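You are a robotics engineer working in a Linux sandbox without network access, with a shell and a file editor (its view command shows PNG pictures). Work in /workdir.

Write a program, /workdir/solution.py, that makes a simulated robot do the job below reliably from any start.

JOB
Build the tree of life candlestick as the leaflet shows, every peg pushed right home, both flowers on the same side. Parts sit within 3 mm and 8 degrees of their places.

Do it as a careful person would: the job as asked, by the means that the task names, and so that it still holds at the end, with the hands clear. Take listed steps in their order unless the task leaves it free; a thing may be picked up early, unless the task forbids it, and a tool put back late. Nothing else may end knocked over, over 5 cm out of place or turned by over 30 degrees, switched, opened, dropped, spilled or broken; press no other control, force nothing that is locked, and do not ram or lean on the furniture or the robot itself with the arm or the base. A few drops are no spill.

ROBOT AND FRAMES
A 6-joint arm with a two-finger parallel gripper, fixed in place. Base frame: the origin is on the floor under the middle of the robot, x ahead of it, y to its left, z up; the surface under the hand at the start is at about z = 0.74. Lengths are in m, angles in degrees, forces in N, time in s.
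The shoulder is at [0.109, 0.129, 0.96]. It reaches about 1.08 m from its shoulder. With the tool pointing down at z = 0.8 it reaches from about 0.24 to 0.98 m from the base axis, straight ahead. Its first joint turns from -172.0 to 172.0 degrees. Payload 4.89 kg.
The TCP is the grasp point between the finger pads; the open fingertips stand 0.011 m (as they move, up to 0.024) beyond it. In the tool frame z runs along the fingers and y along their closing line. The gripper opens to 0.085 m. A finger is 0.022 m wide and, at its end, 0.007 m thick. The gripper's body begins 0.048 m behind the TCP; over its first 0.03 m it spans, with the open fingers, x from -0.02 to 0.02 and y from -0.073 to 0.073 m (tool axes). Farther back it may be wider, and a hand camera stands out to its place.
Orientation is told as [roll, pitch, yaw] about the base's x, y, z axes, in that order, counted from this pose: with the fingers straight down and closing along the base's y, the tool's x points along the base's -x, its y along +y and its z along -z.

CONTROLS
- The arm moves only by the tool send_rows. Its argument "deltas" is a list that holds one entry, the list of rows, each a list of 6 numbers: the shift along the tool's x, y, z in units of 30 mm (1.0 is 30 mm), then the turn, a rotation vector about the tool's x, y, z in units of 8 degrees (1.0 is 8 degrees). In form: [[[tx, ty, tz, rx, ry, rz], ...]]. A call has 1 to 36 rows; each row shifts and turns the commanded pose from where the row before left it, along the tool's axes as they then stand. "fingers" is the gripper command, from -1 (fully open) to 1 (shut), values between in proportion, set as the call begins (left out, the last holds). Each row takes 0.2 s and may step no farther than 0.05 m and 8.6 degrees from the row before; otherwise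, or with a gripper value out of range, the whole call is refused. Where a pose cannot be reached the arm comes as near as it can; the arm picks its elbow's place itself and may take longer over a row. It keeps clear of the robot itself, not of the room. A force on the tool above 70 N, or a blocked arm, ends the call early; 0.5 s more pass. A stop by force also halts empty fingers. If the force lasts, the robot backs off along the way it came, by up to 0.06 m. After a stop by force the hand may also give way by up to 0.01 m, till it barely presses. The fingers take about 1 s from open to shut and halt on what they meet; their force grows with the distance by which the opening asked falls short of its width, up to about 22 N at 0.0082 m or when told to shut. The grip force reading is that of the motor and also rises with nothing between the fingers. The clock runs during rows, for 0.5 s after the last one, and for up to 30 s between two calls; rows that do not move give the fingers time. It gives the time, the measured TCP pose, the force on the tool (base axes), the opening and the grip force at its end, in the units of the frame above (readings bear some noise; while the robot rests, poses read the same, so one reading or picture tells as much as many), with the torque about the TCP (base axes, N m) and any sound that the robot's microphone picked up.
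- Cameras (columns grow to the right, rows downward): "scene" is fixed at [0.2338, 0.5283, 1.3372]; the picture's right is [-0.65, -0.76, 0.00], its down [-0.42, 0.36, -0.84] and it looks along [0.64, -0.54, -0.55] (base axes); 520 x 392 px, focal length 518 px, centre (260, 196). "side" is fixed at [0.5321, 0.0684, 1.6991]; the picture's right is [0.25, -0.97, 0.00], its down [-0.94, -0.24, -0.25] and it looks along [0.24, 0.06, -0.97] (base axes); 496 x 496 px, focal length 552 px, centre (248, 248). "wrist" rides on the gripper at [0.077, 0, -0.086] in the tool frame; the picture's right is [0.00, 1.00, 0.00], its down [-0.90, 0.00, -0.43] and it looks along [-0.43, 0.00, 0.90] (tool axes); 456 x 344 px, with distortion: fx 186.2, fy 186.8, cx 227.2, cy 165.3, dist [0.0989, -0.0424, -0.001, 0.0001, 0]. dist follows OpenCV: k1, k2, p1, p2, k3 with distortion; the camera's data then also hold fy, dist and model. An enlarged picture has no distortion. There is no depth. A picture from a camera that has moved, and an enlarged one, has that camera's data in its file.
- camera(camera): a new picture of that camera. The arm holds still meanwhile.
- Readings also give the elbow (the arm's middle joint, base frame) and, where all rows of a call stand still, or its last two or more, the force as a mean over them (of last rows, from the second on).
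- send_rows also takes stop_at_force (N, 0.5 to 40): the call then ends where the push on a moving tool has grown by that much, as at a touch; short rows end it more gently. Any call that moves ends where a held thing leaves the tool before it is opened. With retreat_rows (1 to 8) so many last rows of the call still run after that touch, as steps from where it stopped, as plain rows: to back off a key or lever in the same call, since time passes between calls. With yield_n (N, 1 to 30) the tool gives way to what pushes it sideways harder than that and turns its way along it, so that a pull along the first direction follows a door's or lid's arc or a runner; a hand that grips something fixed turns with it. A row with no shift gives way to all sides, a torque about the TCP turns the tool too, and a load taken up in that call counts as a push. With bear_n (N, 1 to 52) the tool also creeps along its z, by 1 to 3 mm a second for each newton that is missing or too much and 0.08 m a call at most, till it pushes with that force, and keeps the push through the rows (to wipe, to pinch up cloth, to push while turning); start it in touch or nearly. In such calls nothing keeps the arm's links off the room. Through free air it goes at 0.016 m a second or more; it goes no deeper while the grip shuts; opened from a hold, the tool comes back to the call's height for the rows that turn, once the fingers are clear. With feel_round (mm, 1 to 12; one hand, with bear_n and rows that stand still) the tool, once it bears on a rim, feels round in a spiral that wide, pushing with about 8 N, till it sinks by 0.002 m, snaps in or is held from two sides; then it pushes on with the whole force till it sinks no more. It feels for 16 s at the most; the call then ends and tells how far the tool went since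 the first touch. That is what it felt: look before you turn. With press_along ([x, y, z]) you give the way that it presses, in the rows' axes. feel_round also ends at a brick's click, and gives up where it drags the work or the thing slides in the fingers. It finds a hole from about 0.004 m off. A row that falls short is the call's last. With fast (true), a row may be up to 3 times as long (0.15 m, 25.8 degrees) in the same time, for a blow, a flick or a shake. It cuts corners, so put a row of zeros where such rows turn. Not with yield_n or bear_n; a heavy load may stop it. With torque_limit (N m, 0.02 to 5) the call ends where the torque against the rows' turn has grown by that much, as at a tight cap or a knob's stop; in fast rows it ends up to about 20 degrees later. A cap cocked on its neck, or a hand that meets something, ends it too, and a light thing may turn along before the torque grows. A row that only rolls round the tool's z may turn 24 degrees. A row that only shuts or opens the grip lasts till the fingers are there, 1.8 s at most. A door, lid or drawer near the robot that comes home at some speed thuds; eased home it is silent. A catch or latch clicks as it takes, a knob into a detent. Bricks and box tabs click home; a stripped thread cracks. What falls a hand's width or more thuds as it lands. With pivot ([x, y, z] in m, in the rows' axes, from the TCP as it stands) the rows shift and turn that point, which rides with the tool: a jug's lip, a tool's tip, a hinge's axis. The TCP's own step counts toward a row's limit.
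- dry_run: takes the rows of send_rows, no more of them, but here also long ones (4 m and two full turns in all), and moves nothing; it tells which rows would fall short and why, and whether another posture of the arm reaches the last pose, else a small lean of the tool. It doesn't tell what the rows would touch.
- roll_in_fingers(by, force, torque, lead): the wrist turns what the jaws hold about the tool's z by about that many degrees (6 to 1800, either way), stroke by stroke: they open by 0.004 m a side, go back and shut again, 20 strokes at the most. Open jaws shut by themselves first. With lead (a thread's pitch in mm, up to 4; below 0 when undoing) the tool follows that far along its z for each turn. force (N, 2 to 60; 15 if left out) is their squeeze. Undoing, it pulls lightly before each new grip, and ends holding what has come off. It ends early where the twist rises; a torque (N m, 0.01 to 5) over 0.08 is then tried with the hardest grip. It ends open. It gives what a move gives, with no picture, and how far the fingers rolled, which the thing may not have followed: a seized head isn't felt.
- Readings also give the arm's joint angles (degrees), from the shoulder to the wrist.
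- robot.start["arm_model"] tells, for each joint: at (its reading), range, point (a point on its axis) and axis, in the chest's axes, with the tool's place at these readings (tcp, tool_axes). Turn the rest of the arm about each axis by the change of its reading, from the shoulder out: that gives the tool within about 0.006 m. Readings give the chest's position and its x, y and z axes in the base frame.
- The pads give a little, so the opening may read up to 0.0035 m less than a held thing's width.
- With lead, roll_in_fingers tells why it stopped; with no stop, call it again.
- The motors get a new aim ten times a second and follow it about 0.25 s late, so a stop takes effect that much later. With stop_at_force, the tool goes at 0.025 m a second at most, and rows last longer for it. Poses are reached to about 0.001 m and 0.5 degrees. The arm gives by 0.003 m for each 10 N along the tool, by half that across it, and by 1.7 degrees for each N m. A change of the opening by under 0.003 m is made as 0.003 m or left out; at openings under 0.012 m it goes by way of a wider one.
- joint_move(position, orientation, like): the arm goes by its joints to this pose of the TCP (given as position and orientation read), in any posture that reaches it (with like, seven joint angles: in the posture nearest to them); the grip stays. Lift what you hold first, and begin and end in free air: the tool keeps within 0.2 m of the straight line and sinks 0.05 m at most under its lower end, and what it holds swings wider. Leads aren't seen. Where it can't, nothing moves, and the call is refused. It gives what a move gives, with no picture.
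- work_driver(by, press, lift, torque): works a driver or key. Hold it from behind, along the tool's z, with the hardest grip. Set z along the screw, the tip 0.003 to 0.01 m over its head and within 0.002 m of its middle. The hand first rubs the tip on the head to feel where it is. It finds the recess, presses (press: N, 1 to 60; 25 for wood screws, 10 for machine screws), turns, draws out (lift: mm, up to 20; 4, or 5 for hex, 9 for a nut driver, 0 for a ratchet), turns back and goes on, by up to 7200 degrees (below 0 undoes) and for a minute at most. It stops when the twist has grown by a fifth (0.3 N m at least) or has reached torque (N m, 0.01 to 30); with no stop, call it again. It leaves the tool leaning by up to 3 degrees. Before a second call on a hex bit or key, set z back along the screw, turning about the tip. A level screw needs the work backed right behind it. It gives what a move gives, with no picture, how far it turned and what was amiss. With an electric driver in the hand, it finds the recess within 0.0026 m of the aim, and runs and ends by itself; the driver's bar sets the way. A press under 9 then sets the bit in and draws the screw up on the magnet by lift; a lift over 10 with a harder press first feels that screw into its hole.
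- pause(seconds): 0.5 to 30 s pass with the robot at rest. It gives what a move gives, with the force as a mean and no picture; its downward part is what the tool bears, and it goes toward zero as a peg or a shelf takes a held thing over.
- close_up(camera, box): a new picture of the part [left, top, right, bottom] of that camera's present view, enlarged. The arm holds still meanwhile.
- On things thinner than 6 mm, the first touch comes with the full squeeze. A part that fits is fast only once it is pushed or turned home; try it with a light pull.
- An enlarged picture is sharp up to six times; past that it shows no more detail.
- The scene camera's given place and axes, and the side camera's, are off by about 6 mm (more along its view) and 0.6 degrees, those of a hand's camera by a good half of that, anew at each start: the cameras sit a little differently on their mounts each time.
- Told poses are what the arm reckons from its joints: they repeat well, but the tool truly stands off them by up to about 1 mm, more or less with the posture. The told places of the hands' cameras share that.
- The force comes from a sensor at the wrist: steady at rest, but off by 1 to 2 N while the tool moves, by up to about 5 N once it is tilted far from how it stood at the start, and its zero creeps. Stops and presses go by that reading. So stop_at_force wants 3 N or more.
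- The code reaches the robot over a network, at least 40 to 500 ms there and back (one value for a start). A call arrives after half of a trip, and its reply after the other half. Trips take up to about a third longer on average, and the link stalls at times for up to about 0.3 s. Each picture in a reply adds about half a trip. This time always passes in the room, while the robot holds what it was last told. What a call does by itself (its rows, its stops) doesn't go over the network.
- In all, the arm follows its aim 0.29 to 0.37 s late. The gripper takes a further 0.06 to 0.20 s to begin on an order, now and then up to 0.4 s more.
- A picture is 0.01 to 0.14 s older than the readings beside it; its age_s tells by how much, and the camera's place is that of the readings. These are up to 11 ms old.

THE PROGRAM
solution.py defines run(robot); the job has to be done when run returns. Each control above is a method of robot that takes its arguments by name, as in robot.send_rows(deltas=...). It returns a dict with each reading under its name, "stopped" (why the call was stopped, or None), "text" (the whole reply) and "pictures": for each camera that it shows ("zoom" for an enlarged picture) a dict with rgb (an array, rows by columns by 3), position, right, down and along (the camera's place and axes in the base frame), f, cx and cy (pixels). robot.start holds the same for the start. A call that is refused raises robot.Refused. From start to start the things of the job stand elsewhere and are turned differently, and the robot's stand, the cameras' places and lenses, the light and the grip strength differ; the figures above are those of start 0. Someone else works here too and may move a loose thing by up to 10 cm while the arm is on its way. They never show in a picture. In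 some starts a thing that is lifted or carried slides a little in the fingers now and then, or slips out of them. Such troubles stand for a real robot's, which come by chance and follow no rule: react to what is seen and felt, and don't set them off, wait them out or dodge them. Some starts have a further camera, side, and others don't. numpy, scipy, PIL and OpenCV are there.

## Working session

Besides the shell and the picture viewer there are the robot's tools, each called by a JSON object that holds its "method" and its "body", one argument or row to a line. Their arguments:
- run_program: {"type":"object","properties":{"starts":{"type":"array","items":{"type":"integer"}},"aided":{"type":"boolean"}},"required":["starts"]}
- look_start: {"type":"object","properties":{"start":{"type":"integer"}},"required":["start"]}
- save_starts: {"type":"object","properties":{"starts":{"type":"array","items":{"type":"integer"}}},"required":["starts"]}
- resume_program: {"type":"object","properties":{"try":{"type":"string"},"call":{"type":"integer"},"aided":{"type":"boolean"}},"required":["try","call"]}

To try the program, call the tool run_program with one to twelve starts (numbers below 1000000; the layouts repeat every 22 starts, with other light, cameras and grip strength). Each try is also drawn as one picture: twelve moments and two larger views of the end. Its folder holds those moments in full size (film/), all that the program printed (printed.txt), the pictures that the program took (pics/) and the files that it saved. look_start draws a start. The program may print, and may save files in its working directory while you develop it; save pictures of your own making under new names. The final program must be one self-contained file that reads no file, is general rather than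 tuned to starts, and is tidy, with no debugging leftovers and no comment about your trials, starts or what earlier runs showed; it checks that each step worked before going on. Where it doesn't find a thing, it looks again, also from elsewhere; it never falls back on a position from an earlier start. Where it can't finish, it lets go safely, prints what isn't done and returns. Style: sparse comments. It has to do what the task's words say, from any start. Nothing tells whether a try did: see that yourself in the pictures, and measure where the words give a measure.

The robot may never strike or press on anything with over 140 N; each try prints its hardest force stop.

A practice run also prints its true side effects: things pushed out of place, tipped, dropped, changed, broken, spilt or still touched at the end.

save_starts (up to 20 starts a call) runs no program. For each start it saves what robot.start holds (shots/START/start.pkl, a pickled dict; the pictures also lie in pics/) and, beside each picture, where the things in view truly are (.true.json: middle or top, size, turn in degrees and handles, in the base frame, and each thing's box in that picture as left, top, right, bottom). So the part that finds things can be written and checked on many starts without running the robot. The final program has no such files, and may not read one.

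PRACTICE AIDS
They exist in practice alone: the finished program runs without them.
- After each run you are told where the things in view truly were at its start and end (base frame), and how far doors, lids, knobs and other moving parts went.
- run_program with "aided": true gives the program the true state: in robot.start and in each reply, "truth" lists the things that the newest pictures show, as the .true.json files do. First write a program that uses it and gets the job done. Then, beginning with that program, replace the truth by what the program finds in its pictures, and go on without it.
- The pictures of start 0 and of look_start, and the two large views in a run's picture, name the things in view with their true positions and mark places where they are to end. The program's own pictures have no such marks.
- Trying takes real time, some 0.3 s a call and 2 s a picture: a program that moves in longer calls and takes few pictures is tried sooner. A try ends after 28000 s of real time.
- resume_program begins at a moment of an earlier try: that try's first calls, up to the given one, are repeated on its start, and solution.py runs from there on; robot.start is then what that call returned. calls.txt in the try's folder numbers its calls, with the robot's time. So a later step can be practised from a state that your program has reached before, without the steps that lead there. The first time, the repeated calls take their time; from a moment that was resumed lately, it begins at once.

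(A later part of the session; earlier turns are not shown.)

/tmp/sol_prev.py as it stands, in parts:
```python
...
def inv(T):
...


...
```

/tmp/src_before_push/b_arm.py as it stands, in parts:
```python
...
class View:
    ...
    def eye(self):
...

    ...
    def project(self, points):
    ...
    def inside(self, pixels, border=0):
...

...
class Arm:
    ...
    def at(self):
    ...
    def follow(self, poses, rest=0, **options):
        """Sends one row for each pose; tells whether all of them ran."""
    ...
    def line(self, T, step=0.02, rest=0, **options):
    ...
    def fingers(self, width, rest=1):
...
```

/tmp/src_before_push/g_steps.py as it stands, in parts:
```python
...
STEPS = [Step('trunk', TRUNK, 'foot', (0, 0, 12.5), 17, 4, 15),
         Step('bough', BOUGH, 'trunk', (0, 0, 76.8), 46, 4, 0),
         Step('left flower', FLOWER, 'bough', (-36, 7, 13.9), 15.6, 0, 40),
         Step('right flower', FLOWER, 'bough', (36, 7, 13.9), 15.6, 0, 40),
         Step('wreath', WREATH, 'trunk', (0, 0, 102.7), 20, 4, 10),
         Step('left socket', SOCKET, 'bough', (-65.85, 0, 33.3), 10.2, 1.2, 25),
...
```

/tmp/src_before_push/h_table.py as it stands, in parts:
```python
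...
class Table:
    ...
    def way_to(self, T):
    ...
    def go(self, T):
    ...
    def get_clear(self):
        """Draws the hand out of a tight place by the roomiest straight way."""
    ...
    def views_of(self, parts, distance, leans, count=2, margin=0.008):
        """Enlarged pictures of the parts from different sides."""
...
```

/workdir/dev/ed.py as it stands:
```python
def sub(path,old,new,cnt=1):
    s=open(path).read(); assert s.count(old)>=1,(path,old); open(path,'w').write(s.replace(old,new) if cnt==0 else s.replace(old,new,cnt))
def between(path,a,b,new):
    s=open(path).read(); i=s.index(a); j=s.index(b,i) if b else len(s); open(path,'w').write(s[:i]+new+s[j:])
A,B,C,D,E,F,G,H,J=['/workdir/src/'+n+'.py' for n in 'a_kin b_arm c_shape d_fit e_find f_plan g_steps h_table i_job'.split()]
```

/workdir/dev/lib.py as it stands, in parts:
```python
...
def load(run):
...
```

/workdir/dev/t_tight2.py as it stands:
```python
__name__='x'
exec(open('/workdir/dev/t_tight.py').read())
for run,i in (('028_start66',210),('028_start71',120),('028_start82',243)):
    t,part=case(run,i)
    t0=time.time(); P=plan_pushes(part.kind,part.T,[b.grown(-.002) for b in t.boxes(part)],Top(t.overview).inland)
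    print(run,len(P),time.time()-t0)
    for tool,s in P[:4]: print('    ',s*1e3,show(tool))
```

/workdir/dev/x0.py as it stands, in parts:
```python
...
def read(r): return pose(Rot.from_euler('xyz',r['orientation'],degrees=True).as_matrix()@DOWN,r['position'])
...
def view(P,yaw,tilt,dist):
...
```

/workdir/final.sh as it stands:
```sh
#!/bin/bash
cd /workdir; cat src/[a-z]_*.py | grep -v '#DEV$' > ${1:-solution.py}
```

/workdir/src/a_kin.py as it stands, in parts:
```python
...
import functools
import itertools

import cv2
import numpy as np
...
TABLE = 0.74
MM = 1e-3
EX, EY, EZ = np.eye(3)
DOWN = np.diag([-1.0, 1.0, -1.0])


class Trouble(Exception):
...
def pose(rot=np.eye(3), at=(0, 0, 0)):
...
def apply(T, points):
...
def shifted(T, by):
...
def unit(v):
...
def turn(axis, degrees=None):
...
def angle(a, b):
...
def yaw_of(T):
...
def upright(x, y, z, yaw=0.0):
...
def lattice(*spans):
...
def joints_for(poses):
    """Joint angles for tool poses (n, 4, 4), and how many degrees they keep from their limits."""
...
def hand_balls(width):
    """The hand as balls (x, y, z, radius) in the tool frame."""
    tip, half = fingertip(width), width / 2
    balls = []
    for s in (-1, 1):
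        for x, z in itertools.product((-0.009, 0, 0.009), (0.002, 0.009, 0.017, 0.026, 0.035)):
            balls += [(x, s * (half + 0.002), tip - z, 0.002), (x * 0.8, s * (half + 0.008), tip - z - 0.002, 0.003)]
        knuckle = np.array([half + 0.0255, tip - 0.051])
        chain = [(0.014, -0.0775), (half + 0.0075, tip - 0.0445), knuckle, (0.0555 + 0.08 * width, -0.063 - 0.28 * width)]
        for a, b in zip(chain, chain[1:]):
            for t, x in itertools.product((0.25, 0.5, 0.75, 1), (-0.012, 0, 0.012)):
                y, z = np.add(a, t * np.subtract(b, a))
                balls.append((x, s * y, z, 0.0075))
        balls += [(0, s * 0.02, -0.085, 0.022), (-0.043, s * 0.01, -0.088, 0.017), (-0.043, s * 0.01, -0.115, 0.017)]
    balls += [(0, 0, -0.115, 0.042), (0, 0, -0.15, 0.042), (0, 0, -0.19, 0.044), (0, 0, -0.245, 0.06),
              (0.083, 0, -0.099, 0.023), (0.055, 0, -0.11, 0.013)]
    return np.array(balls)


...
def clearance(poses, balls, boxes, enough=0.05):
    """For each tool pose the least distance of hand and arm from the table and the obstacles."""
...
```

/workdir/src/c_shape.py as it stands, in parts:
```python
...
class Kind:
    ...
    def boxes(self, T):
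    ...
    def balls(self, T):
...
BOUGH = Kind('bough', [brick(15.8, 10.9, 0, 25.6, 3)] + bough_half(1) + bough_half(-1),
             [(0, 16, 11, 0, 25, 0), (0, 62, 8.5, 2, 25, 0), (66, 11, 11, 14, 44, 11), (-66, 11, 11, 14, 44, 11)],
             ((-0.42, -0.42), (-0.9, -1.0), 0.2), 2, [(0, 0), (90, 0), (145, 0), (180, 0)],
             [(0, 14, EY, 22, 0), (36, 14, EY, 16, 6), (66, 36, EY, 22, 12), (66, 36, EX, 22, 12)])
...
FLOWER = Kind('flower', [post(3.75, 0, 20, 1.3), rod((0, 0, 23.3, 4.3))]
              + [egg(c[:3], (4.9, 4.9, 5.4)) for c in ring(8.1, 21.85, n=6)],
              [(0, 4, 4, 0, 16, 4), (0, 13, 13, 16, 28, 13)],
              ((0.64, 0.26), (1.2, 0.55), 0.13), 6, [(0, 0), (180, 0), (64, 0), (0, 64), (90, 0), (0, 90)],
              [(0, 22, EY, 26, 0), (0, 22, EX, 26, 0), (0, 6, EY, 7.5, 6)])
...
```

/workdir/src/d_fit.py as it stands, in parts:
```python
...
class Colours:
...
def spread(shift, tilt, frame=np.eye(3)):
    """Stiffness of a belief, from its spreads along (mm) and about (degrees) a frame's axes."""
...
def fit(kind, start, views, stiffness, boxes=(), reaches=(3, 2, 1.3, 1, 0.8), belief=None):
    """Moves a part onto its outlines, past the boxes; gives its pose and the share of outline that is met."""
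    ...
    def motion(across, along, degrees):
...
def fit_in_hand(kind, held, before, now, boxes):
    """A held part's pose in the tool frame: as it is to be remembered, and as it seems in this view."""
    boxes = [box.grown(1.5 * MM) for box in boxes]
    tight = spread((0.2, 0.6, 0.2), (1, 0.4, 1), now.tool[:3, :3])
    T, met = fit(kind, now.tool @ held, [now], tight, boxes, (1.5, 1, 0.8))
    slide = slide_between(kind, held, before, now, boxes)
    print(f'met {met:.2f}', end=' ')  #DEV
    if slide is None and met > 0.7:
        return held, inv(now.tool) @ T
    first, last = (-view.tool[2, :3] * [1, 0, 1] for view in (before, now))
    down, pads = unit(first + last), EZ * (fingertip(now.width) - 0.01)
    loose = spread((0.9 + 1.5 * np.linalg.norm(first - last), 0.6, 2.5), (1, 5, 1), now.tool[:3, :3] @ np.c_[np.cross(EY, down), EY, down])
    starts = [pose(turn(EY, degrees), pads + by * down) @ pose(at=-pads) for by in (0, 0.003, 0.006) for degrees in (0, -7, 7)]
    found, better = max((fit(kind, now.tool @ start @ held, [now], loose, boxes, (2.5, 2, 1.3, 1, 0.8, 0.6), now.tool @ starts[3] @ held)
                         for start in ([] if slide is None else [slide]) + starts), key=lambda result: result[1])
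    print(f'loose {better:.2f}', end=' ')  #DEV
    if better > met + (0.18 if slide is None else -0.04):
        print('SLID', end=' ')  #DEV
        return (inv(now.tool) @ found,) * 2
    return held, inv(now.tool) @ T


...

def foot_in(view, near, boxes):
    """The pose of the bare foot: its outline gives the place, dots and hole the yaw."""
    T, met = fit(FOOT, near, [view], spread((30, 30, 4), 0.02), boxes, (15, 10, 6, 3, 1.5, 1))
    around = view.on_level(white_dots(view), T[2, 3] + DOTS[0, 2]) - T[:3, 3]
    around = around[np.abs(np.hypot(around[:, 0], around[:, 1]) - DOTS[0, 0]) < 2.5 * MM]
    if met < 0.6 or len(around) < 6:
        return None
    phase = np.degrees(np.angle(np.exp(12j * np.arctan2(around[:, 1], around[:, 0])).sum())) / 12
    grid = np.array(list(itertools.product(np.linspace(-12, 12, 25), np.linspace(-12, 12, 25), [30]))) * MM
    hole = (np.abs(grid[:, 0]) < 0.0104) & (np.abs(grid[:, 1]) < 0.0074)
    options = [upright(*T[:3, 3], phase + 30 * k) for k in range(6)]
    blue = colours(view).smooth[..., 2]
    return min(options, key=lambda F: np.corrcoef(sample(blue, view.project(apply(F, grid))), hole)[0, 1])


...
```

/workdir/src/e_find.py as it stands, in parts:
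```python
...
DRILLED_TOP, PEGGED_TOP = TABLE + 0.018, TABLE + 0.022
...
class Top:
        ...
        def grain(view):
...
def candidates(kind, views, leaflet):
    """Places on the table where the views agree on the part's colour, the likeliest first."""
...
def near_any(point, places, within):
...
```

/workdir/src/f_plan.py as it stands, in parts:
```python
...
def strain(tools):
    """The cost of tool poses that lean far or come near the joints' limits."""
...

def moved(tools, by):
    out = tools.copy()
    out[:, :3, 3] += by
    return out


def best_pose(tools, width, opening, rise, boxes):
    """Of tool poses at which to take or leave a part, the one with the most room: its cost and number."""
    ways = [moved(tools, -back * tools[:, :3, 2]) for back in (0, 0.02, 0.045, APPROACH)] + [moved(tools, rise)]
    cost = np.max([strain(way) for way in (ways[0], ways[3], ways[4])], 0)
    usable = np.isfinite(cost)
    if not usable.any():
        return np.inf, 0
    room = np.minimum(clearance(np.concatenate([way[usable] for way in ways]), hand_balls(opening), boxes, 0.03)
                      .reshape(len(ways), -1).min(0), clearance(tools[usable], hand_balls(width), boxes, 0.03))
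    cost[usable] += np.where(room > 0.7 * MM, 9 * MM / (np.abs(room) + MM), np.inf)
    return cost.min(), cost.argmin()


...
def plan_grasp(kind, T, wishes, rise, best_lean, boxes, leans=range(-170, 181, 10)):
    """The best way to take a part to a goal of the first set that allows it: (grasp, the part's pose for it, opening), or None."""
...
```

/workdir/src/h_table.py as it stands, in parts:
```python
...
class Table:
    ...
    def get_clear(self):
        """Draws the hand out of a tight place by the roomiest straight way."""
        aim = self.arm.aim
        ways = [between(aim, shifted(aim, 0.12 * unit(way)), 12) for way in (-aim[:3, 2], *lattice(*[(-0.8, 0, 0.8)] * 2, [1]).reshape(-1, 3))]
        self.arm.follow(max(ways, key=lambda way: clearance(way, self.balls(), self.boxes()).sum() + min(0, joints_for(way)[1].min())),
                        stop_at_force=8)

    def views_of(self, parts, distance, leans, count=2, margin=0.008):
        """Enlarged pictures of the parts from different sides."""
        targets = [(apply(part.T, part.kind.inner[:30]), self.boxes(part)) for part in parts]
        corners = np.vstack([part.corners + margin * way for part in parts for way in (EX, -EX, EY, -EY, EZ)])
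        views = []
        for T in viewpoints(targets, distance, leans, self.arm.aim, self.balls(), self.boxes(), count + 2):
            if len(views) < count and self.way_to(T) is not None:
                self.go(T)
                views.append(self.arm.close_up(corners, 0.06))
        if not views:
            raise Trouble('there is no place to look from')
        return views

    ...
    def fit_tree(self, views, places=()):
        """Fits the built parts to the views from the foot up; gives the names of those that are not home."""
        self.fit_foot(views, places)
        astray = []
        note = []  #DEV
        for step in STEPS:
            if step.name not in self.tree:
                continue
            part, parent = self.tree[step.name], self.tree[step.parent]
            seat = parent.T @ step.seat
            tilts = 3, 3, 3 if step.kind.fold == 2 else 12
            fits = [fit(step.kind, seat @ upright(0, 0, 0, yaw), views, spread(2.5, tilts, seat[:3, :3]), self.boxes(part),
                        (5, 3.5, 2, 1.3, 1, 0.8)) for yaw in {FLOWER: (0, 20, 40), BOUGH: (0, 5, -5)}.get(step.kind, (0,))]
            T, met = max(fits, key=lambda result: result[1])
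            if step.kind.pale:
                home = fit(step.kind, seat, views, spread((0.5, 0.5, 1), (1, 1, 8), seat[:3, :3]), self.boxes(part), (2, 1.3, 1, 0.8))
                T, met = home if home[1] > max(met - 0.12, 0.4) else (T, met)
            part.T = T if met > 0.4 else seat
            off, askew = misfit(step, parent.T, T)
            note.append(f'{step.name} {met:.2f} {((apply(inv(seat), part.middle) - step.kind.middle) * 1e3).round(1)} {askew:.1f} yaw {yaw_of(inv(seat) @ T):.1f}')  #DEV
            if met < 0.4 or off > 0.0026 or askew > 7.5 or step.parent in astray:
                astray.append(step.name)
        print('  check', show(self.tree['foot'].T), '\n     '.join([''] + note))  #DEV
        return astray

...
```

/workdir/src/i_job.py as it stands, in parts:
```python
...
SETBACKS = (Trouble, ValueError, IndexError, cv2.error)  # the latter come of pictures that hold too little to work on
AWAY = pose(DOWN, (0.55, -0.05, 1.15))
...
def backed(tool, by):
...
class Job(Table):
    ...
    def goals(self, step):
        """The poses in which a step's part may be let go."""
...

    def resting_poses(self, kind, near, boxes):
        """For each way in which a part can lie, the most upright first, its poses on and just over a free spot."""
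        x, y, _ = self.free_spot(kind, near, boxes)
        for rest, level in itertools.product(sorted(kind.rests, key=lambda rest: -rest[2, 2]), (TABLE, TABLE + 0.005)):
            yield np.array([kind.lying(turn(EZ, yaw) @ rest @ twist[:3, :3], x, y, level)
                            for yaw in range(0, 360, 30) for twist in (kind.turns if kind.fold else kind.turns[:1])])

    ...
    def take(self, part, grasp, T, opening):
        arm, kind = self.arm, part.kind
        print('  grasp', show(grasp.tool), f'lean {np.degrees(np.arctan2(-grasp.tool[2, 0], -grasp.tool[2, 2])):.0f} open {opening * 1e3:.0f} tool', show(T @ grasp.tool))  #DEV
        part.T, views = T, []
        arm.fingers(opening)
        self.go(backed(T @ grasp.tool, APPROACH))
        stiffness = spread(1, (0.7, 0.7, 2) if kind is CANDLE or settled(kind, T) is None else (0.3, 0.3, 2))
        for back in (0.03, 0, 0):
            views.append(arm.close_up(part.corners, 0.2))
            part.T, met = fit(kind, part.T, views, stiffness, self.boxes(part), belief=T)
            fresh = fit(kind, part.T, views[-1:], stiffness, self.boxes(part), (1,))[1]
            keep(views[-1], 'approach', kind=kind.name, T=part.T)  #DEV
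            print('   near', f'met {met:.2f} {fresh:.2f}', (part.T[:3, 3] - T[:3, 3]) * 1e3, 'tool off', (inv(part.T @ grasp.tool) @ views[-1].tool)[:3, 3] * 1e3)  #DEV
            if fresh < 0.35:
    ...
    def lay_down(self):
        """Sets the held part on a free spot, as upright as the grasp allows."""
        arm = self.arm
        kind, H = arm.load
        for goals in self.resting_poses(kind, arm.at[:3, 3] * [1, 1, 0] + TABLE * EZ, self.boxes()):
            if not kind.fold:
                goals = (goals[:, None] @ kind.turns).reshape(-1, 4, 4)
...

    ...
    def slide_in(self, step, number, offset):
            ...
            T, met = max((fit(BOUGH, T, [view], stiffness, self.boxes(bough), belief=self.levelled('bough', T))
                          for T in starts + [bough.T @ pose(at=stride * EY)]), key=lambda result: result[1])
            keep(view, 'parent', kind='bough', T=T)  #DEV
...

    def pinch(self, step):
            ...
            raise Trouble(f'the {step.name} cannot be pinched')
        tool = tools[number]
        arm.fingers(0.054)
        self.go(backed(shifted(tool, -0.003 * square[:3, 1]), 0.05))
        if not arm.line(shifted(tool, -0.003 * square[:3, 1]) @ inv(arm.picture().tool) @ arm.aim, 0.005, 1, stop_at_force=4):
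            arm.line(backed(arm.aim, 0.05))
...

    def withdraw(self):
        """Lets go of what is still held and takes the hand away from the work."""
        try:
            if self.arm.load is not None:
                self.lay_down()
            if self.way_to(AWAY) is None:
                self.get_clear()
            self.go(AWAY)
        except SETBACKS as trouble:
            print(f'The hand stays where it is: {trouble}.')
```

```bash
cd /workdir && python3 - <<'E'
exec(open('/workdir/dev/ed.py').read())
sub(J,'''            part.T, met = fit(kind, part.T, views, stiffness, self.boxes(part), belief=T)
''','''            part.T = fit(kind, part.T, views, stiffness, self.boxes(part), belief=T)[0]
''')
sub(J,"f'met {met:.2f} {fresh:.2f}'","f'met {fresh:.2f}'")
sub(J,'''    def resting_poses(self, kind, near, boxes):
''','''    def resting_poses(self, kind, near, boxes, *more):
''')
sub(J,'''        for rest, level in itertools.product(sorted(kind.rests, key=lambda rest: -rest[2, 2]), (TABLE, TABLE + 0.005)):
''','''        rests = sorted(kind.rests, key=lambda rest: -rest[2, 2]) + list(more)
        for rest, level in itertools.product(rests, (TABLE, TABLE + 0.005)):
''')
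sub(J,'''        for goals in self.resting_poses(kind, arm.at[:3, 3] * [1, 1, 0] + TABLE * EZ, self.boxes()):
''','''        for goals in self.resting_poses(kind, arm.at[:3, 3] * [1, 1, 0] + TABLE * EZ, self.boxes(), DOWN @ H[:3, :3]):
''')
between(J,'''    def withdraw(self):''',None,'''    def withdraw(self):
        """Lays down what is still held and takes the hand away from the work."""
        for _ in range(3):
            try:
                if self.way_to(AWAY) is None:
                    self.get_clear()
                if self.arm.load is not None:
                    self.lay_down()
                return self.go(AWAY)
            except SETBACKS as trouble:
                print(f'While drawing back: {trouble}.')
''')
E
grep -nE '^.{121,}$' src/*.py | grep -v '#DEV$' | sed 's/^src\///'
```

```text
a_kin.py:148:        chain = [(0.014, -0.0775), (half + 0.0075, tip - 0.0445), knuckle, (0.0555 + 0.08 * width, -0.063 - 0.28 * width)]
b_arm.py:102:        if self.load is not None and (self.width < max(self.opening - 0.006, 0.003) or 'left the tool' in self.last['text']):
d_fit.py:90:    return [Box(view.tool @ pose(at=(low + high) / 2 * [1, s, 1]), (high - low) / 2) for low, high in blocks for s in (1, -1)]
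d_fit.py:170:            slope = np.stack([((view.project(points + 1e-4 * e) - pixels) * normals).sum(1) for e in np.eye(3)], 1) / 1e-4
d_fit.py:186:            move = np.linalg.solve(slopes.T @ (slopes * w[:, None]) + stiffness, slopes.T @ (w * misses) - stiffness @ drift)
d_fit.py:209:    good = (np.abs(local[:, 1]) < now.width / 2 - MM) & (edge[:, 0] < 0.3) & now.inside(now.project(apply(now.tool, local)), 3)
d_fit.py:223:        slopes = np.array([now.project(apply(now.tool @ motion(*(move + e)), local)) - at for e in np.eye(3)], np.float32)
d_fit.py:249:    loose = spread((0.9 + 1.5 * np.linalg.norm(first - last), 0.6, 2.5), (1, 5, 1), now.tool[:3, :3] @ np.c_[np.cross(EY, down), EY, down])
d_fit.py:250:    starts = [pose(turn(EY, degrees), pads + by * down) @ pose(at=-pads) for by in (0, 0.003, 0.006) for degrees in (0, -7, 7)]
d_fit.py:251:    found, better = max((fit(kind, now.tool @ start @ held, [now], loose, boxes, (2.5, 2, 1.3, 1, 0.8, 0.6), now.tool @ starts[3] @ held)
e_find.py:86:    """The table top on a grid: how far each cell lies within bare wood, and within the edge. The floor is told by its grain."""
e_find.py:191:                scores = self.volume.ravel().take(cells @ strides + (self.shifts @ strides)[:, None], mode='clip').mean(1)
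e_find.py:192:                options.append((scores.max() - 0.02 * lift.any(), shifted(T, self.step * self.shifts[scores.argmax()] + lift)))
f_plan.py:69:    """The best way to take a part to a goal of the first set that allows it: (grasp, the part's pose for it, opening), or None."""
f_plan.py:86:        for bound, grasp in sorted(((cost + strain(goals @ grasp.tool).min(), grasp) for cost, grasp in options), key=lambda o: o[0]):
f_plan.py:100:    """Tool poses in which the shut fingertips stand just behind a part that is to be pushed that way, and their costs."""
f_plan.py:136:            worst = np.maximum(worst, strain(moved(tools, shift)) + np.where(gaps > MM, 9 * MM / (np.abs(gaps) + MM), np.inf))
f_plan.py:147:    """Free tool poses from which the camera sees the targets (points, and boxes that may hide them) from different sides."""
g_steps.py:33:    return foot @ upright(0, 0, 0, np.degrees(np.angle(np.exp(12j * np.arctan2(around[:, 1], around[:, 0])).sum())) / 12)
h_table.py:6:SURVEYS = [[((0.57, 0.27, 1.16), -22, 5), ((0.60, -0.04, 1.16), 8, 3), ((0.76, -0.19, 1.13), 18, 6), ((0.85, 0.08, 1.11), -12, 4)],
h_table.py:7:           [((0.50, 0.10, 1.14), 25, 4), ((0.66, 0.30, 1.14), -45, 4), ((0.84, -0.06, 1.12), -15, 4), ((0.66, -0.26, 1.12), 40, 4)]]
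h_table.py:64:        ways = [between(aim, shifted(aim, 0.12 * unit(way)), 12) for way in (-aim[:3, 2], *lattice(*[(-0.8, 0, 0.8)] * 2, [1]).reshape(-1, 3))]
h_table.py:65:        self.arm.follow(max(ways, key=lambda way: clearance(way, self.balls(), self.boxes()).sum() + min(0, joints_for(way)[1].min())),
h_table.py:185:            fits = [fit(step.kind, seat @ upright(0, 0, 0, yaw), views, spread(2.5, tilts, seat[:3, :3]), self.boxes(part),
h_table.py:186:                        (5, 3.5, 2, 1.3, 1, 0.8)) for yaw in {FLOWER: (0, 20, 40), BOUGH: (0, 5, -5)}.get(step.kind, (0,))]
h_table.py:189:                home = fit(step.kind, seat, views, spread((0.5, 0.5, 1), (1, 1, 8), seat[:3, :3]), self.boxes(part), (2, 1.3, 1, 0.8))
h_table.py:222:            count = sum(step.kind is kind for step in STEPS) - len(built) - (self.arm.load is not None and self.arm.load[0] is kind)
h_table.py:238:            return [part.T for part in parts if part.kind is kind and part.T[2, 2] > 0.99 and abs(part.T[2, 3] - PEGGED_TOP) < 0.004]
h_table.py:242:            T = upright(*bough[0][:2, 3], PEGGED_TOP, yaw_of(bough[0]) + 180 * (apply(inv(bough[0]), wreath[0][:3, 3])[1] > 0))
i_job.py:56:        places = [] if known else sorted(candidates(kind, self.overview, self.leaflet), key=lambda at: near_any(at, tried, 0.025))
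i_job.py:58:            views = self.views_of([part], max(0.17, 2.8 * kind.radius), (15, 32), margin=0.008 if known else max(0.03, kind.radius))
i_job.py:74:            plan = plan_grasp(step.kind, part.T, [goals], (step.depth + 0.015) * goals[0][:3, 2], step.lean, self.boxes(part), leans)
i_job.py:81:        """Lays a part on a free spot, at need with the fingers close by what it lies against; else pushes it into the open."""
i_job.py:86:            plan = plan_grasp(part.kind, part.T, self.resting_poses(part.kind, part.middle, boxes), 0.03 * EZ, lean, boxes)
i_job.py:127:            if not arm.line(backed(part.T @ grasp.tool, back) @ inv(views[-1].tool) @ arm.aim, 0.005, 2, stop_at_force=6):
i_job.py:166:        """Brings the held part's tip onto the line of a pose. The arm moves in whole millimetres; a slight tilt does the rest."""
i_job.py:331:        if not arm.line(shifted(tool, -0.003 * square[:3, 1]) @ inv(arm.picture().tool) @ arm.aim, 0.005, 1, stop_at_force=4):
```

```bash
cd /workdir && cat > /tmp/p.py <<'E'
exec(open('/workdir/dev/ed.py').read())
sub(A,'''        chain = [(0.014, -0.0775), (half + 0.0075, tip - 0.0445), knuckle, (0.0555 + 0.08 * width, -0.063 - 0.28 * width)]
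''','''        chain = [(0.014, -0.0775), (half + 0.0075, tip - 0.0445), (half + 0.0255, tip - 0.051),
                 (0.0555 + 0.08 * width, -0.063 - 0.28 * width)]
''')
sub(A,'''        knuckle = np.array([half + 0.0255, tip - 0.051])
''','')
sub(B,'''        if self.load is not None and (self.width < max(self.opening - 0.006, 0.003) or 'left the tool' in self.last['text']):
''','''        empty = self.width < max(self.opening - 0.006, 0.003) or 'left the tool' in self.last['text']
        if self.load is not None and empty:
''')
sub(D,'''(high - low) / 2) for low, high in blocks for s in (1, -1)]''','''(high - low) / 2)
            for low, high in blocks for s in (1, -1)]''')
sub(D,'''            slope = np.stack([((view.project(points + 1e-4 * e) - pixels) * normals).sum(1) for e in np.eye(3)], 1) / 1e-4
''','''            slope = ((view.project(points + 1e-4 * np.eye(3)[:, None]) - pixels) * normals).sum(2).T / 1e-4
''')
sub(D,'''(slopes * w[:, None]) + stiffness, slopes.T''','''(slopes * w[:, None]) + stiffness,
                                   slopes.T''')
sub(D,''' & (edge[:, 0] < 0.3) & now.inside(''',''' & (edge[:, 0] < 0.3)
    good &= now.inside(''')
sub(D,'''        slopes = np.array([now.project(apply(now.tool @ motion(*(move + e)), local)) - at for e in np.eye(3)], np.float32)
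''','''        slopes = np.float32([now.project(apply(now.tool @ motion(*(move + e)), local)) - at for e in np.eye(3)])
''')
between(D,'''    loose = spread((0.9 +''','''    print(f'loose''','''    loose = spread((0.9 + 1.5 * np.linalg.norm(first - last), 0.6, 2.5), (1, 5, 1),
                   now.tool[:3, :3] @ np.c_[np.cross(EY, down), EY, down])
    starts = [now.tool @ pose(turn(EY, degrees), pads + by * down) @ pose(at=-pads) @ held
              for by in (0.003, 0, 0.006) for degrees in (0, -7, 7)]
    found, better = max((fit(kind, start, [now], loose, boxes, (2.5, 2, 1.3, 1, 0.8, 0.6), starts[0])
                         for start in ([] if slide is None else [now.tool @ slide @ held]) + starts), key=SECOND)
''')
sub(A,'''DOWN = np.diag([-1.0, 1.0, -1.0])
''','''DOWN = np.diag([-1.0, 1.0, -1.0])
FIRST, SECOND = itemgetter(0), itemgetter(1)
''')
sub(A,'import itertools\n','import itertools\nfrom operator import itemgetter\n')
import re
for p in (E,F,H,J,D):
    s=open(p).read()
    s=s.replace('key=lambda result: result[1]','key=SECOND')
    s=re.sub(r'key=lambda (\w): \1\[0\]','key=FIRST',s)
    s=re.sub(r'key=lambda (\w): -\1\[0\]','key=FIRST, reverse=True',s)
    open(p,'w').write(s)
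sub(E,'''"""The table top on a grid: how far each cell lies within bare wood, and within the edge. The floor is told by its grain."""''','''"""How far each cell of a grid lies within bare wood, and within the table's edge. The floor is grainy."""''')
sub(E,'''                scores = self.volume.ravel().take(cells @ strides + (self.shifts @ strides)[:, None], mode='clip').mean(1)
                options.append((scores.max() - 0.02 * lift.any(), shifted(T, self.step * self.shifts[scores.argmax()] + lift)))
''','''                scores = self.volume.take(cells @ strides + (self.shifts @ strides)[:, None], mode='clip').mean(1)
                shift = self.step * self.shifts[scores.argmax()] + lift
                options.append((scores.max() - 0.02 * lift.any(), shifted(T, shift)))
''')
sub(F,'''"""The best way to take a part to a goal of the first set that allows it: (grasp, the part's pose for it, opening), or None."""''','''"""The best (grasp, pose of the part, opening) for the first set of goals that allows one, or None."""''')
sub(F,'''        for bound, grasp in sorted(((cost + strain(goals @ grasp.tool).min(), grasp) for cost, grasp in options), key=FIRST):
''','''        bounds = [(cost + strain(goals @ grasp.tool).min(), grasp) for cost, grasp in options]
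        for bound, grasp in sorted(bounds, key=FIRST):
''')
sub(F,'''"""Tool poses in which the shut fingertips stand just behind a part that is to be pushed that way, and their costs."""''','''"""Tool poses with the shut fingertips just behind a part that is to be pushed that way, and their costs."""''')
sub(F,'''strain(moved(tools, shift)) + np.where(gaps > MM, 9 * MM / (np.abs(gaps) + MM), np.inf))''','''strain(moved(tools, shift)) + tightness(gaps))''')
sub(F,'''np.where(room > 0.7 * MM, 9 * MM / (np.abs(room) + MM), np.inf)''','tightness(room)')
sub(F,'''def moved(tools''','''def tightness(room):
    return np.where(room > 0.7 * MM, 9 * MM / (np.abs(room) + MM), np.inf)


def moved(tools''')
sub(F,'''"""Free tool poses from which the camera sees the targets (points, and boxes that may hide them) from different sides."""''','''"""Free tool poses that show the targets (points, and boxes that may hide them) from different sides."""''')
sub(G,'''    return foot @ upright(0, 0, 0, np.degrees(np.angle(np.exp(12j * np.arctan2(around[:, 1], around[:, 0])).sum())) / 12)''','''    return foot @ upright(0, 0, 0, dot_phase(around))''')
sub(D,'''    phase = np.degrees(np.angle(np.exp(12j * np.arctan2(around[:, 1], around[:, 0])).sum())) / 12
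''','')
sub(D,'phase + 30 * k','dot_phase(around) + 30 * k')
sub(D,'''def foot_in(''','''def dot_phase(around):
    """By how many degrees a ring of twelve dots is turned."""
    return np.degrees(np.angle(np.exp(12j * np.arctan2(around[:, 1], around[:, 0])).sum())) / 12


def foot_in(''')
sub(H,'8, 3), ((0.76','8, 3),\n            ((0.76'); sub(H,'-45, 4), ((0.84','-45, 4),\n            ((0.84')
between(H,'''        aim = self.arm.aim
        ways = [between''','''    def views_of''','''        def room(way):
            return clearance(way, self.balls(), self.boxes()).sum() + min(0, joints_for(way)[1].min())

        aim = self.arm.aim
        outs = -aim[:3, 2], *lattice(*[(-0.8, 0, 0.8)] * 2, [1]).reshape(-1, 3)
        self.arm.follow(max((between(aim, shifted(aim, 0.12 * unit(out)), 12) for out in outs), key=room),
                        stop_at_force=8)

''')
between(H,'''            tilts = 3, 3, 3''','''                T, met = home if''','''            boxes, stiffness = self.boxes(part), spread(2.5, (3, 3, 3 if step.kind.fold == 2 else 12), seat[:3, :3])
            starts = [seat @ upright(0, 0, 0, yaw) for yaw in {FLOWER: (0, 20, 40), BOUGH: (0, 5, -5)}.get(step.kind, [0])]
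            T, met = max((fit(step.kind, T, views, stiffness, boxes, (5, 3.5, 2, 1.3, 1, 0.8)) for T in starts), key=SECOND)
            if step.kind.pale:
                stiffness = spread((0.5, 0.5, 1), (1, 1, 8), seat[:3, :3])
                home = fit(step.kind, seat, views, stiffness, boxes, (2, 1.3, 1, 0.8))
''')
sub(H,'''            starts = [seat @ upright(0, 0, 0, yaw) for yaw in {FLOWER: (0, 20, 40), BOUGH: (0, 5, -5)}.get(step.kind, [0])]
            T, met = max((fit(step.kind, T, views, stiffness, boxes, (5, 3.5, 2, 1.3, 1, 0.8)) for T in starts), key=SECOND)
''','''            yaws = {FLOWER: (0, 20, 40), BOUGH: (0, 5, -5)}.get(step.kind, [0])
            T, met = max((fit(step.kind, seat @ upright(0, 0, 0, yaw), views, stiffness, boxes, (5, 3.5, 2, 1.3, 1, 0.8))
                          for yaw in yaws), key=SECOND)
''')
sub(H,'''            count = sum(step.kind is kind for step in STEPS) - len(built) - (self.arm.load is not None and self.arm.load[0] is kind)
''','''            in_hand = self.arm.load is not None and self.arm.load[0] is kind
            count = sum(step.kind is kind for step in STEPS) - len(built) - in_hand
''')
sub(H,'''            return [part.T for part in parts if part.kind is kind and part.T[2, 2]''','''            return [part.T for part in parts
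                    if part.kind is kind and part.T[2, 2]''')
sub(H,'''            T = upright(*bough[0][:2, 3], PEGGED_TOP, yaw_of(bough[0]) + 180 * (apply(inv(bough[0]), wreath[0][:3, 3])[1] > 0))
            self.pegged = T @ pose''','''            yaw = yaw_of(bough[0]) + 180 * (apply(inv(bough[0]), wreath[0][:3, 3])[1] > 0)
            self.pegged = upright(*bough[0][:2, 3], PEGGED_TOP, yaw) @ pose''')
sub(J,'''        places = [] if known else sorted(candidates(kind, self.overview, self.leaflet), key=lambda at: near_any(at, tried, 0.025))
''','''        places = [] if known else candidates(kind, self.overview, self.leaflet)
        places = sorted(places, key=lambda at: near_any(at, tried, 0.025))
''')
sub(J,'''            views = self.views_of([part], max(0.17, 2.8 * kind.radius), (15, 32), margin=0.008 if known else max(0.03, kind.radius))
''','''            margin = 0.008 if known else max(0.03, kind.radius)
            views = self.views_of([part], max(0.17, 2.8 * kind.radius), (15, 32), margin=margin)
''')
sub(J,'''            plan = plan_grasp(step.kind, part.T, [goals], (step.depth + 0.015) * goals[0][:3, 2], step.lean''','''            rise = (step.depth + 0.015) * goals[0][:3, 2]
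            plan = plan_grasp(step.kind, part.T, [goals], rise, step.lean''')
sub(J,'''"""Lays a part on a free spot, at need with the fingers close by what it lays against; else pushes it into the open."""'''.replace('lays against','lies against'),'''"""Lays a part on a free spot; one that is hemmed in is pushed into the open."""''')
sub(J,'''            plan = plan_grasp(part.kind, part.T, self.resting_poses(part.kind, part.middle, boxes), 0.03 * EZ, lean, boxes)
''','''            wishes = self.resting_poses(part.kind, part.middle, boxes)
            plan = plan_grasp(part.kind, part.T, wishes, 0.03 * EZ, lean, boxes)
''')
sub(J,'''            if not arm.line(backed(part.T @ grasp.tool, back) @ inv(views[-1].tool) @ arm.aim, 0.005, 2, stop_at_force=6):
''','''            nearer = backed(part.T @ grasp.tool, back) @ inv(views[-1].tool) @ arm.aim
            if not arm.line(nearer, 0.005, 2, stop_at_force=6):
''')
sub(J,'''"""Brings the held part's tip onto the line of a pose. The arm moves in whole millimetres; a slight tilt does the rest."""''','''"""Brings the held part's tip onto the line of a pose; the last millimetre is made by a slight tilt."""''')
sub(J,'''        tool = tools[number]
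        arm.fingers(0.054)
        self.go(backed(shifted(tool, -0.003 * square[:3, 1]), 0.05))
        if not arm.line(shifted(tool, -0.003 * square[:3, 1]) @ inv(''','''        tool, astride = tools[number], shifted(tools[number], -0.003 * square[:3, 1])
        arm.fingers(0.054)
        self.go(backed(astride, 0.05))
        if not arm.line(astride @ inv(''')
E
python3 /tmp/p.py; grep -nE '^.{121,}$' src/*.py | grep -v '#DEV$' | sed 's/^src\///'; python3 dev/t_tight2.py | head -3; python3 dev/t_hand.py 2>&1 | tail -3
```

```text
h_table.py:191:            T, met = max((fit(step.kind, seat @ upright(0, 0, 0, yaw), views, stiffness, boxes, (5, 3.5, 2, 1.3, 1, 0.8))
028_start66 13 24.107001304626465
     [-77.9423 -45.       0.    ] [918.   35.6 785.2] z[11.4  9.5] yaw 40.0
     [-106.2518  -28.4701    0.    ] [926.   33.8 785.2] z[ 2.6 14.6] yaw -100.0
    run=sys.argv[1]; a,b=int(sys.argv[2]),int(sys.argv[3])
        ~~~~~~~~^^^
IndexError: list index out of range
```

```bash
cd /workdir && python3 - <<'E'
exec(open('/workdir/dev/ed.py').read())
sub(H,'''            T, met = max((fit(step.kind, seat @ upright(0, 0, 0, yaw), views, stiffness, boxes, (5, 3.5, 2, 1.3, 1, 0.8))
                          for yaw in yaws), key=SECOND)
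''','''            T, met = max((fit(step.kind, seat @ upright(0, 0, 0, yaw), views, stiffness, boxes,
                              (5, 3.5, 2, 1.3, 1, 0.8)) for yaw in yaws), key=SECOND)
''')
E
./final.sh; python3 -c "import solution"; cat > dev/judge.py <<'E'
# reads true end poses pasted from the tool's reply is not possible; prints what the program printed
import sys,glob
for d in sorted(glob.glob(f'/workdir/runs/{sys.argv[1]}_*')): print(d.split('/')[-1],open(d+'/printed.txt').read().strip().replace('\n',' | ')[:600])
E
```

```text
(no output)
```

{"method": "run_program", "body": {
  "starts": [110,111,112,113,114,115]
}}

```text
start 110: the program ran to its end; ended at 974 s after 581 calls; force stops 0; side effects: none; picture: runs/033_start110/film.png
truly, at the start (base frame, m): candlestick foot middle [0.895, 0.129, 0.755], turned -50.0 degrees; clay trunk middle [0.518, 0.148, 0.802], turned 68.0 degrees; clay bough middle [0.656, 0.247, 0.784], turned 49.0 degrees; clay wreath middle [0.727, 0.24, 0.809], turned 49.0 degrees; clay bird middle [0.712, 0.066, 0.758], turned -152.0 degrees; candle socket middle [0.74, -0.085, 0.753], turned -97.0 degrees; candle middle [0.98, 0.063, 0.78], turned -40.0 degrees; clay flower middle [0.85, 0.045, 0.754], turned -134.0 degrees; candle socket middle [0.765, -0.014, 0.753], turned 61.0 degrees; candle middle [1.02, 0.03, 0.78], turned -40.0 degrees; clay flower middle [0.786, -0.127, 0.754], turned 58.0 degrees
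truly, at the end (base frame, m): candlestick foot middle [0.895, 0.129, 0.755], turned -50.0 degrees; clay trunk middle [0.895, 0.13, 0.814], turned 130.0 degrees; clay bough middle [0.895, 0.13, 0.852], turned -49.0 degrees; clay wreath middle [0.896, 0.13, 0.903], turned 130.0 degrees; clay bird middle [0.897, 0.129, 0.959], turned -49.0 degrees; candle socket middle [0.938, 0.08, 0.876], turned 145.0 degrees; candle middle [0.853, 0.179, 0.91], turned 170.0 degrees; clay flower middle [0.914, 0.097, 0.844], turned 146.0 degrees; candle socket middle [0.853, 0.179, 0.876], turned 72.0 degrees; candle middle [0.938, 0.08, 0.91], turned -88.0 degrees; clay flower middle [0.867, 0.152, 0.844], turned -48.0 degrees
truly, parts that move: brown mailer right inner wall turns from 90 (shut) to 0 (open) degrees: 0 at the start, 0 to 0 on the way, 0 at the end; brown mailer right wall top turns from 90 (shut) to 0 (open) degrees: 0 at the start, 0 to 0 on the way, 0 at the end
The candlestick is built.

start 111: the program ran to its end; ended at 993 s after 591 calls; force stops 0; side effects: none; picture: runs/033_start111/film.png
truly, at the start (base frame, m): candlestick foot middle [0.803, 0.136, 0.755], turned -110.0 degrees; clay trunk middle [0.71, -0.033, 0.802], turned -30.0 degrees; clay bough middle [0.564, 0.189, 0.784], turned 69.0 degrees; clay wreath middle [0.633, 0.208, 0.809], turned 69.0 degrees; clay bird middle [0.691, 0.098, 0.758], turned 178.0 degrees; candle socket middle [0.663, 0.039, 0.753], turned -144.0 degrees; candle middle [0.96, 0.079, 0.78], turned -33.0 degrees; clay flower middle [0.799, -0.087, 0.754], turned -89.0 degrees; candle socket middle [0.608, -0.06, 0.753], turned 75.0 degrees; candle middle [1.004, 0.051, 0.78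], turned -33.0 degrees; clay flower middle [0.704, -0.154, 0.754], turned 54.0 degrees; incense packet middle [0.442, 0.223, 0.749], turned 41.0 degrees; clay ash dish middle [0.516, 0.297, 0.748], turned -45.0 degrees; pegged painting block middle [0.592, 0.178, 0.756], turned -21.0 degrees; brown mailer right inner wall middle [0.392, 0.322, 0.741], turned to 0.0 degrees (shut 90.0, open 0.0); brown mailer right wall top middle [0.368, 0.347, 0.741], turned to 0.0 degrees (shut 90.0, open 0.0)
truly, at the end (base frame, m): candlestick foot middle [0.803, 0.136, 0.755], turned -110.0 degrees; clay trunk middle [0.803, 0.136, 0.814], turned -109.0 degrees; clay bough middle [0.803, 0.136, 0.852], turned -111.0 degrees; clay wreath middle [0.803, 0.136, 0.903], turned 71.0 degrees; clay bird middle [0.803, 0.135, 0.959], turned -109.0 degrees; candle socket middle [0.779, 0.075, 0.876], turned -135.0 degrees; candle middle [0.779, 0.075, 0.91], turned -3.0 degrees; clay flower middle [0.783, 0.105, 0.844], turned 68.0 degrees; candle socket middle [0.827, 0.197, 0.876], turned 57.0 degrees; candle middle [0.827, 0.197, 0.91], turned 9.0 degrees; clay flower middle [0.81, 0.172, 0.844], turned -113.0 degrees
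truly, parts that move: brown mailer right inner wall turns from 90 (shut) to 0 (open) degrees: 0 at the start, 0 to 0 on the way, 0 at the end; brown mailer right wall top turns from 90 (shut) to 0 (open) degrees: 0 at the start, 0 to 0 on the way, 0 at the end
The candlestick is built.

start 112: the program ran to its end; ended at 1054 s after 617 calls; force stops 0; side effects: none; picture: runs/033_start112/film.png
truly, at the start (base frame, m): candlestick foot middle [0.731, 0.02, 0.755], turned -69.0 degrees; clay trunk middle [0.679, -0.172, 0.802], turned 20.0 degrees; clay bough middle [0.578, 0.112, 0.784], turned 46.0 degrees; clay wreath middle [0.649, 0.102, 0.809], turned 46.0 degrees; clay bird middle [1.004, -0.082, 0.758], turned -131.0 degrees; candle socket middle [0.744, -0.244, 0.753], turned 151.0 degrees; candle middle [0.909, -0.065, 0.78], turned -45.0 degrees; clay flower middle [0.874, -0.027, 0.754], turned 169.0 degrees; candle socket middle [0.622, -0.088, 0.753], turned 11.0 degrees; candle middle [0.946, -0.102, 0.78], turned -45.0 degrees; clay flower middle [0.93, -0.222, 0.754], turned 145.0 degrees; pegged painting block middle [0.6, 0.091, 0.756], turned -44.0 degrees
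truly, at the end (base frame, m): candlestick foot middle [0.731, 0.02, 0.755], turned -69.0 degrees; clay trunk middle [0.731, 0.021, 0.814], turned 110.0 degrees; clay bough middle [0.73, 0.021, 0.852], turned -70.0 degrees; clay wreath middle [0.731, 0.021, 0.903], turned 110.0 degrees; clay bird middle [0.731, 0.02, 0.959], turned -69.0 degrees; candle socket middle [0.709, 0.083, 0.876], turned -129.0 degrees; candle middle [0.752, -0.041, 0.91], turned -24.0 degrees; clay flower middle [0.712, 0.052, 0.844], turned 126.0 degrees; candle socket middle [0.753, -0.041, 0.876], turned -132.0 degrees; candle middle [0.709, 0.083, 0.91], turned -176.0 degrees; clay flower middle [0.736, -0.015, 0.844], turned 114.0 degrees; pegged painting block middle [0.6, 0.091, 0.756], turned -44.0 degrees
truly, parts that move: brown mailer right inner wall turns from 90 (shut) to 0 (open) degrees: 0 at the start, 0 to 0 on the way, 0 at the end; brown mailer right wall top turns from 90 (shut) to 0 (open) degrees: 0 at the start, 0 to 0 on the way, 0 at the end
The candlestick is built.

start 113: the program ran to its end; ended at 1040 s after 619 calls; force stops 0; side effects: none; picture: runs/033_start113/film.png
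truly, at the start (base frame, m): candlestick foot middle [0.707, 0.097, 0.755], turned 106.0 degrees; clay trunk middle [0.581, 0.319, 0.802], turned 60.0 degrees; clay bough middle [0.584, 0.227, 0.784], turned 42.0 degrees; clay wreath middle [0.654, 0.213, 0.809], turned 42.0 degrees; clay bird middle [0.698, -0.109, 0.758], turned 28.0 degrees; candle socket middle [0.751, 0.206, 0.753], turned 28.0 degrees; candle middle [0.874, 0.041, 0.78], turned -45.0 degrees; clay flower middle [0.822, 0.056, 0.754], turned -141.0 degrees; candle socket middle [0.603, -0.053, 0.753], turned 167.0 degrees; candle middle [0.911, 0.004, 0.78], turned -45.0 degrees; clay flower middle [0.812, -0.164, 0.754], turned -108.0 degrees; pegged painting block middle [0.604, 0.205, 0.756], turned -48.0 degrees; drilled painting block middle [0.841, -0.028, 0.749], turned -45.0 degrees; incense packet middle [0.407, 0.258, 0.749], turned 41.0 degrees
truly, at the end (base frame, m): candlestick foot middle [0.707, 0.097, 0.755], turned 106.0 degrees; clay trunk middle [0.707, 0.097, 0.814], turned -74.0 degrees; clay bough middle [0.707, 0.097, 0.852], turned 106.0 degrees; clay wreath middle [0.707, 0.097, 0.903], turned 106.0 degrees; clay bird middle [0.707, 0.096, 0.959], turned -75.0 degrees; candle socket middle [0.726, 0.034, 0.876], turned -179.0 degrees; candle middle [0.726, 0.034, 0.91], turned 24.0 degrees; clay flower middle [0.71, 0.06, 0.844], turned 102.0 degrees; candle socket middle [0.689, 0.16, 0.876], turned 90.0 degrees; candle middle [0.689, 0.16, 0.91], turned 169.0 degrees; clay flower middle [0.69, 0.129, 0.844], turned 91.0 degrees
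truly, parts that move: brown mailer right inner wall turns from 90 (shut) to 0 (open) degrees: 0 at the start, 0 to 0 on the way, 0 at the end; brown mailer right wall top turns from 90 (shut) to 0 (open) degrees: 0 at the start, 0 to 0 on the way, 0 at the end
The candlestick is built.

start 114: the program ran to its end; ended at 1156 s after 653 calls; force stops 0; side effects: none; picture: runs/033_start114/film.png
truly, at the start (base frame, m): candlestick foot middle [0.803, 0.099, 0.755], turned -76.0 degrees; clay trunk middle [0.7, 0.149, 0.802], turned 119.0 degrees; clay bough middle [0.64, 0.278, 0.784], turned 37.0 degrees; clay wreath middle [0.709, 0.256, 0.809], turned 37.0 degrees; clay bird middle [0.948, -0.102, 0.758], turned -93.0 degrees; candle socket middle [1.003, 0.115, 0.753], turned -98.0 degrees; candle middle [0.945, 0.041, 0.78], turned -45.0 degrees; clay flower middle [0.796, -0.121, 0.754], turned -138.0 degrees; candle socket middle [0.927, 0.175, 0.753], turned 114.0 degrees; candle middle [0.981, 0.004, 0.78], turned -45.0 degrees; clay flower middle [0.916, -0.15, 0.753], turned -176.0 degrees
truly, at the end (base frame, m): candlestick foot middle [0.822, 0.097, 0.755], turned -54.0 degrees; clay trunk middle [0.822, 0.097, 0.814], turned 126.0 degrees; clay bough middle [0.822, 0.097, 0.852], turned -55.0 degrees; clay wreath middle [0.822, 0.098, 0.903], turned -54.0 degrees; clay bird middle [0.823, 0.096, 0.959], turned -53.0 degrees; candle socket middle [0.784, 0.151, 0.876], turned 118.0 degrees; candle middle [0.784, 0.151, 0.91], turned -131.0 degrees; clay flower middle [0.795, 0.122, 0.844], turned 121.0 degrees; candle socket middle [0.86, 0.043, 0.876], turned -145.0 degrees; candle middle [0.86, 0.043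, 0.91], turned 6.0 degrees; clay flower middle [0.836, 0.064, 0.844], turned -59.0 degrees
truly, parts that move: brown mailer right inner wall turns from 90 (shut) to 0 (open) degrees: 0 at the start, 0 to 0 on the way, 0 at the end; brown mailer right lid wing turns from 90 (shut) to 0 (open) degrees: 0 at the start, 0 to 0 on the way, 0 at the end
The candlestick is built.

start 115: the program ran to its end; ended at 1145 s after 619 calls; force stops 0; side effects: none; picture: runs/033_start115/film.png
truly, at the start (base frame, m): candlestick foot middle [0.774, 0.203, 0.755], turned -140.0 degrees; clay trunk middle [0.586, 0.348, 0.802], turned -52.0 degrees; clay bough middle [0.567, 0.139, 0.784], turned 61.0 degrees; clay wreath middle [0.638, 0.148, 0.809], turned 61.0 degrees; clay bird middle [0.826, -0.132, 0.758], turned 145.0 degrees; candle socket middle [0.905, 0.109, 0.753], turned 107.0 degrees; candle middle [0.773, 0.008, 0.78], turned -38.0 degrees; clay flower middle [0.692, -0.025, 0.749], turned -136.0 degrees; candle socket middle [0.72, 0.087, 0.753], turned -21.0 degrees; candle middle [0.814, -0.024, 0.78], turned -38.0 degrees; clay flower middle [0.757, -0.098, 0.763], turned -38.0 degrees; drilled painting block middle [0.75, -0.065, 0.749], turned -38.0 degrees; pegged painting block middle [0.593, 0.125, 0.756], turned -29.0 degrees
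truly, at the end (base frame, m): candlestick foot middle [0.774, 0.203, 0.755], turned -140.0 degrees; clay trunk middle [0.774, 0.203, 0.814], turned 41.0 degrees; clay bough middle [0.774, 0.203, 0.852], turned 40.0 degrees; clay wreath middle [0.774, 0.203, 0.903], turned -139.0 degrees; clay bird middle [0.773, 0.202, 0.959], turned -141.0 degrees; candle socket middle [0.824, 0.245, 0.876], turned 138.0 degrees; candle middle [0.724, 0.161, 0.91], turned 69.0 degrees; clay flower middle [0.742, 0.185, 0.844], turned -141.0 degrees; candle socket middle [0.724, 0.161, 0.876], turned -41.0 degrees; candle middle [0.824, 0.245, 0.91], turned 9.0 degrees; clay flower middle [0.797, 0.232, 0.844], turned 44.0 degrees; pegged painting block middle [0.593, 0.125, 0.756], turned -29.0 degrees
truly, parts that move: brown mailer right inner wall turns from 90 (shut) to 0 (open) degrees: 0 at the start, 0 to 0 on the way, 0 at the end; brown mailer right lid wing turns from 90 (shut) to 0 (open) degrees: 0 at the start, 0 to 0 on the way, 0 at the end; brown mailer right back ear turns from 90 (shut) to 0 (open) degrees: 0 at the start, 0 to 0 on the way, 0 at the end; brown mailer right wall top turns from 90 (shut) to 0 (open) degrees: 0 at the start, 0 to 0 on the way, 0 at the end
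The candlestick is built.
```

```bash
cd /workdir && ls && md5sum solution.py && wc -l solution.py && ls -d */ | head -50
```

```text
build.sh
dev
final.sh
pics
runs
shots
solution.py
src
start0
tools
view
8cc5b596c7dc913c24ef35ceca1dece4  solution.py
2022 solution.py
dev/
pics/
runs/
shots/
src/
start0/
tools/
view/
```

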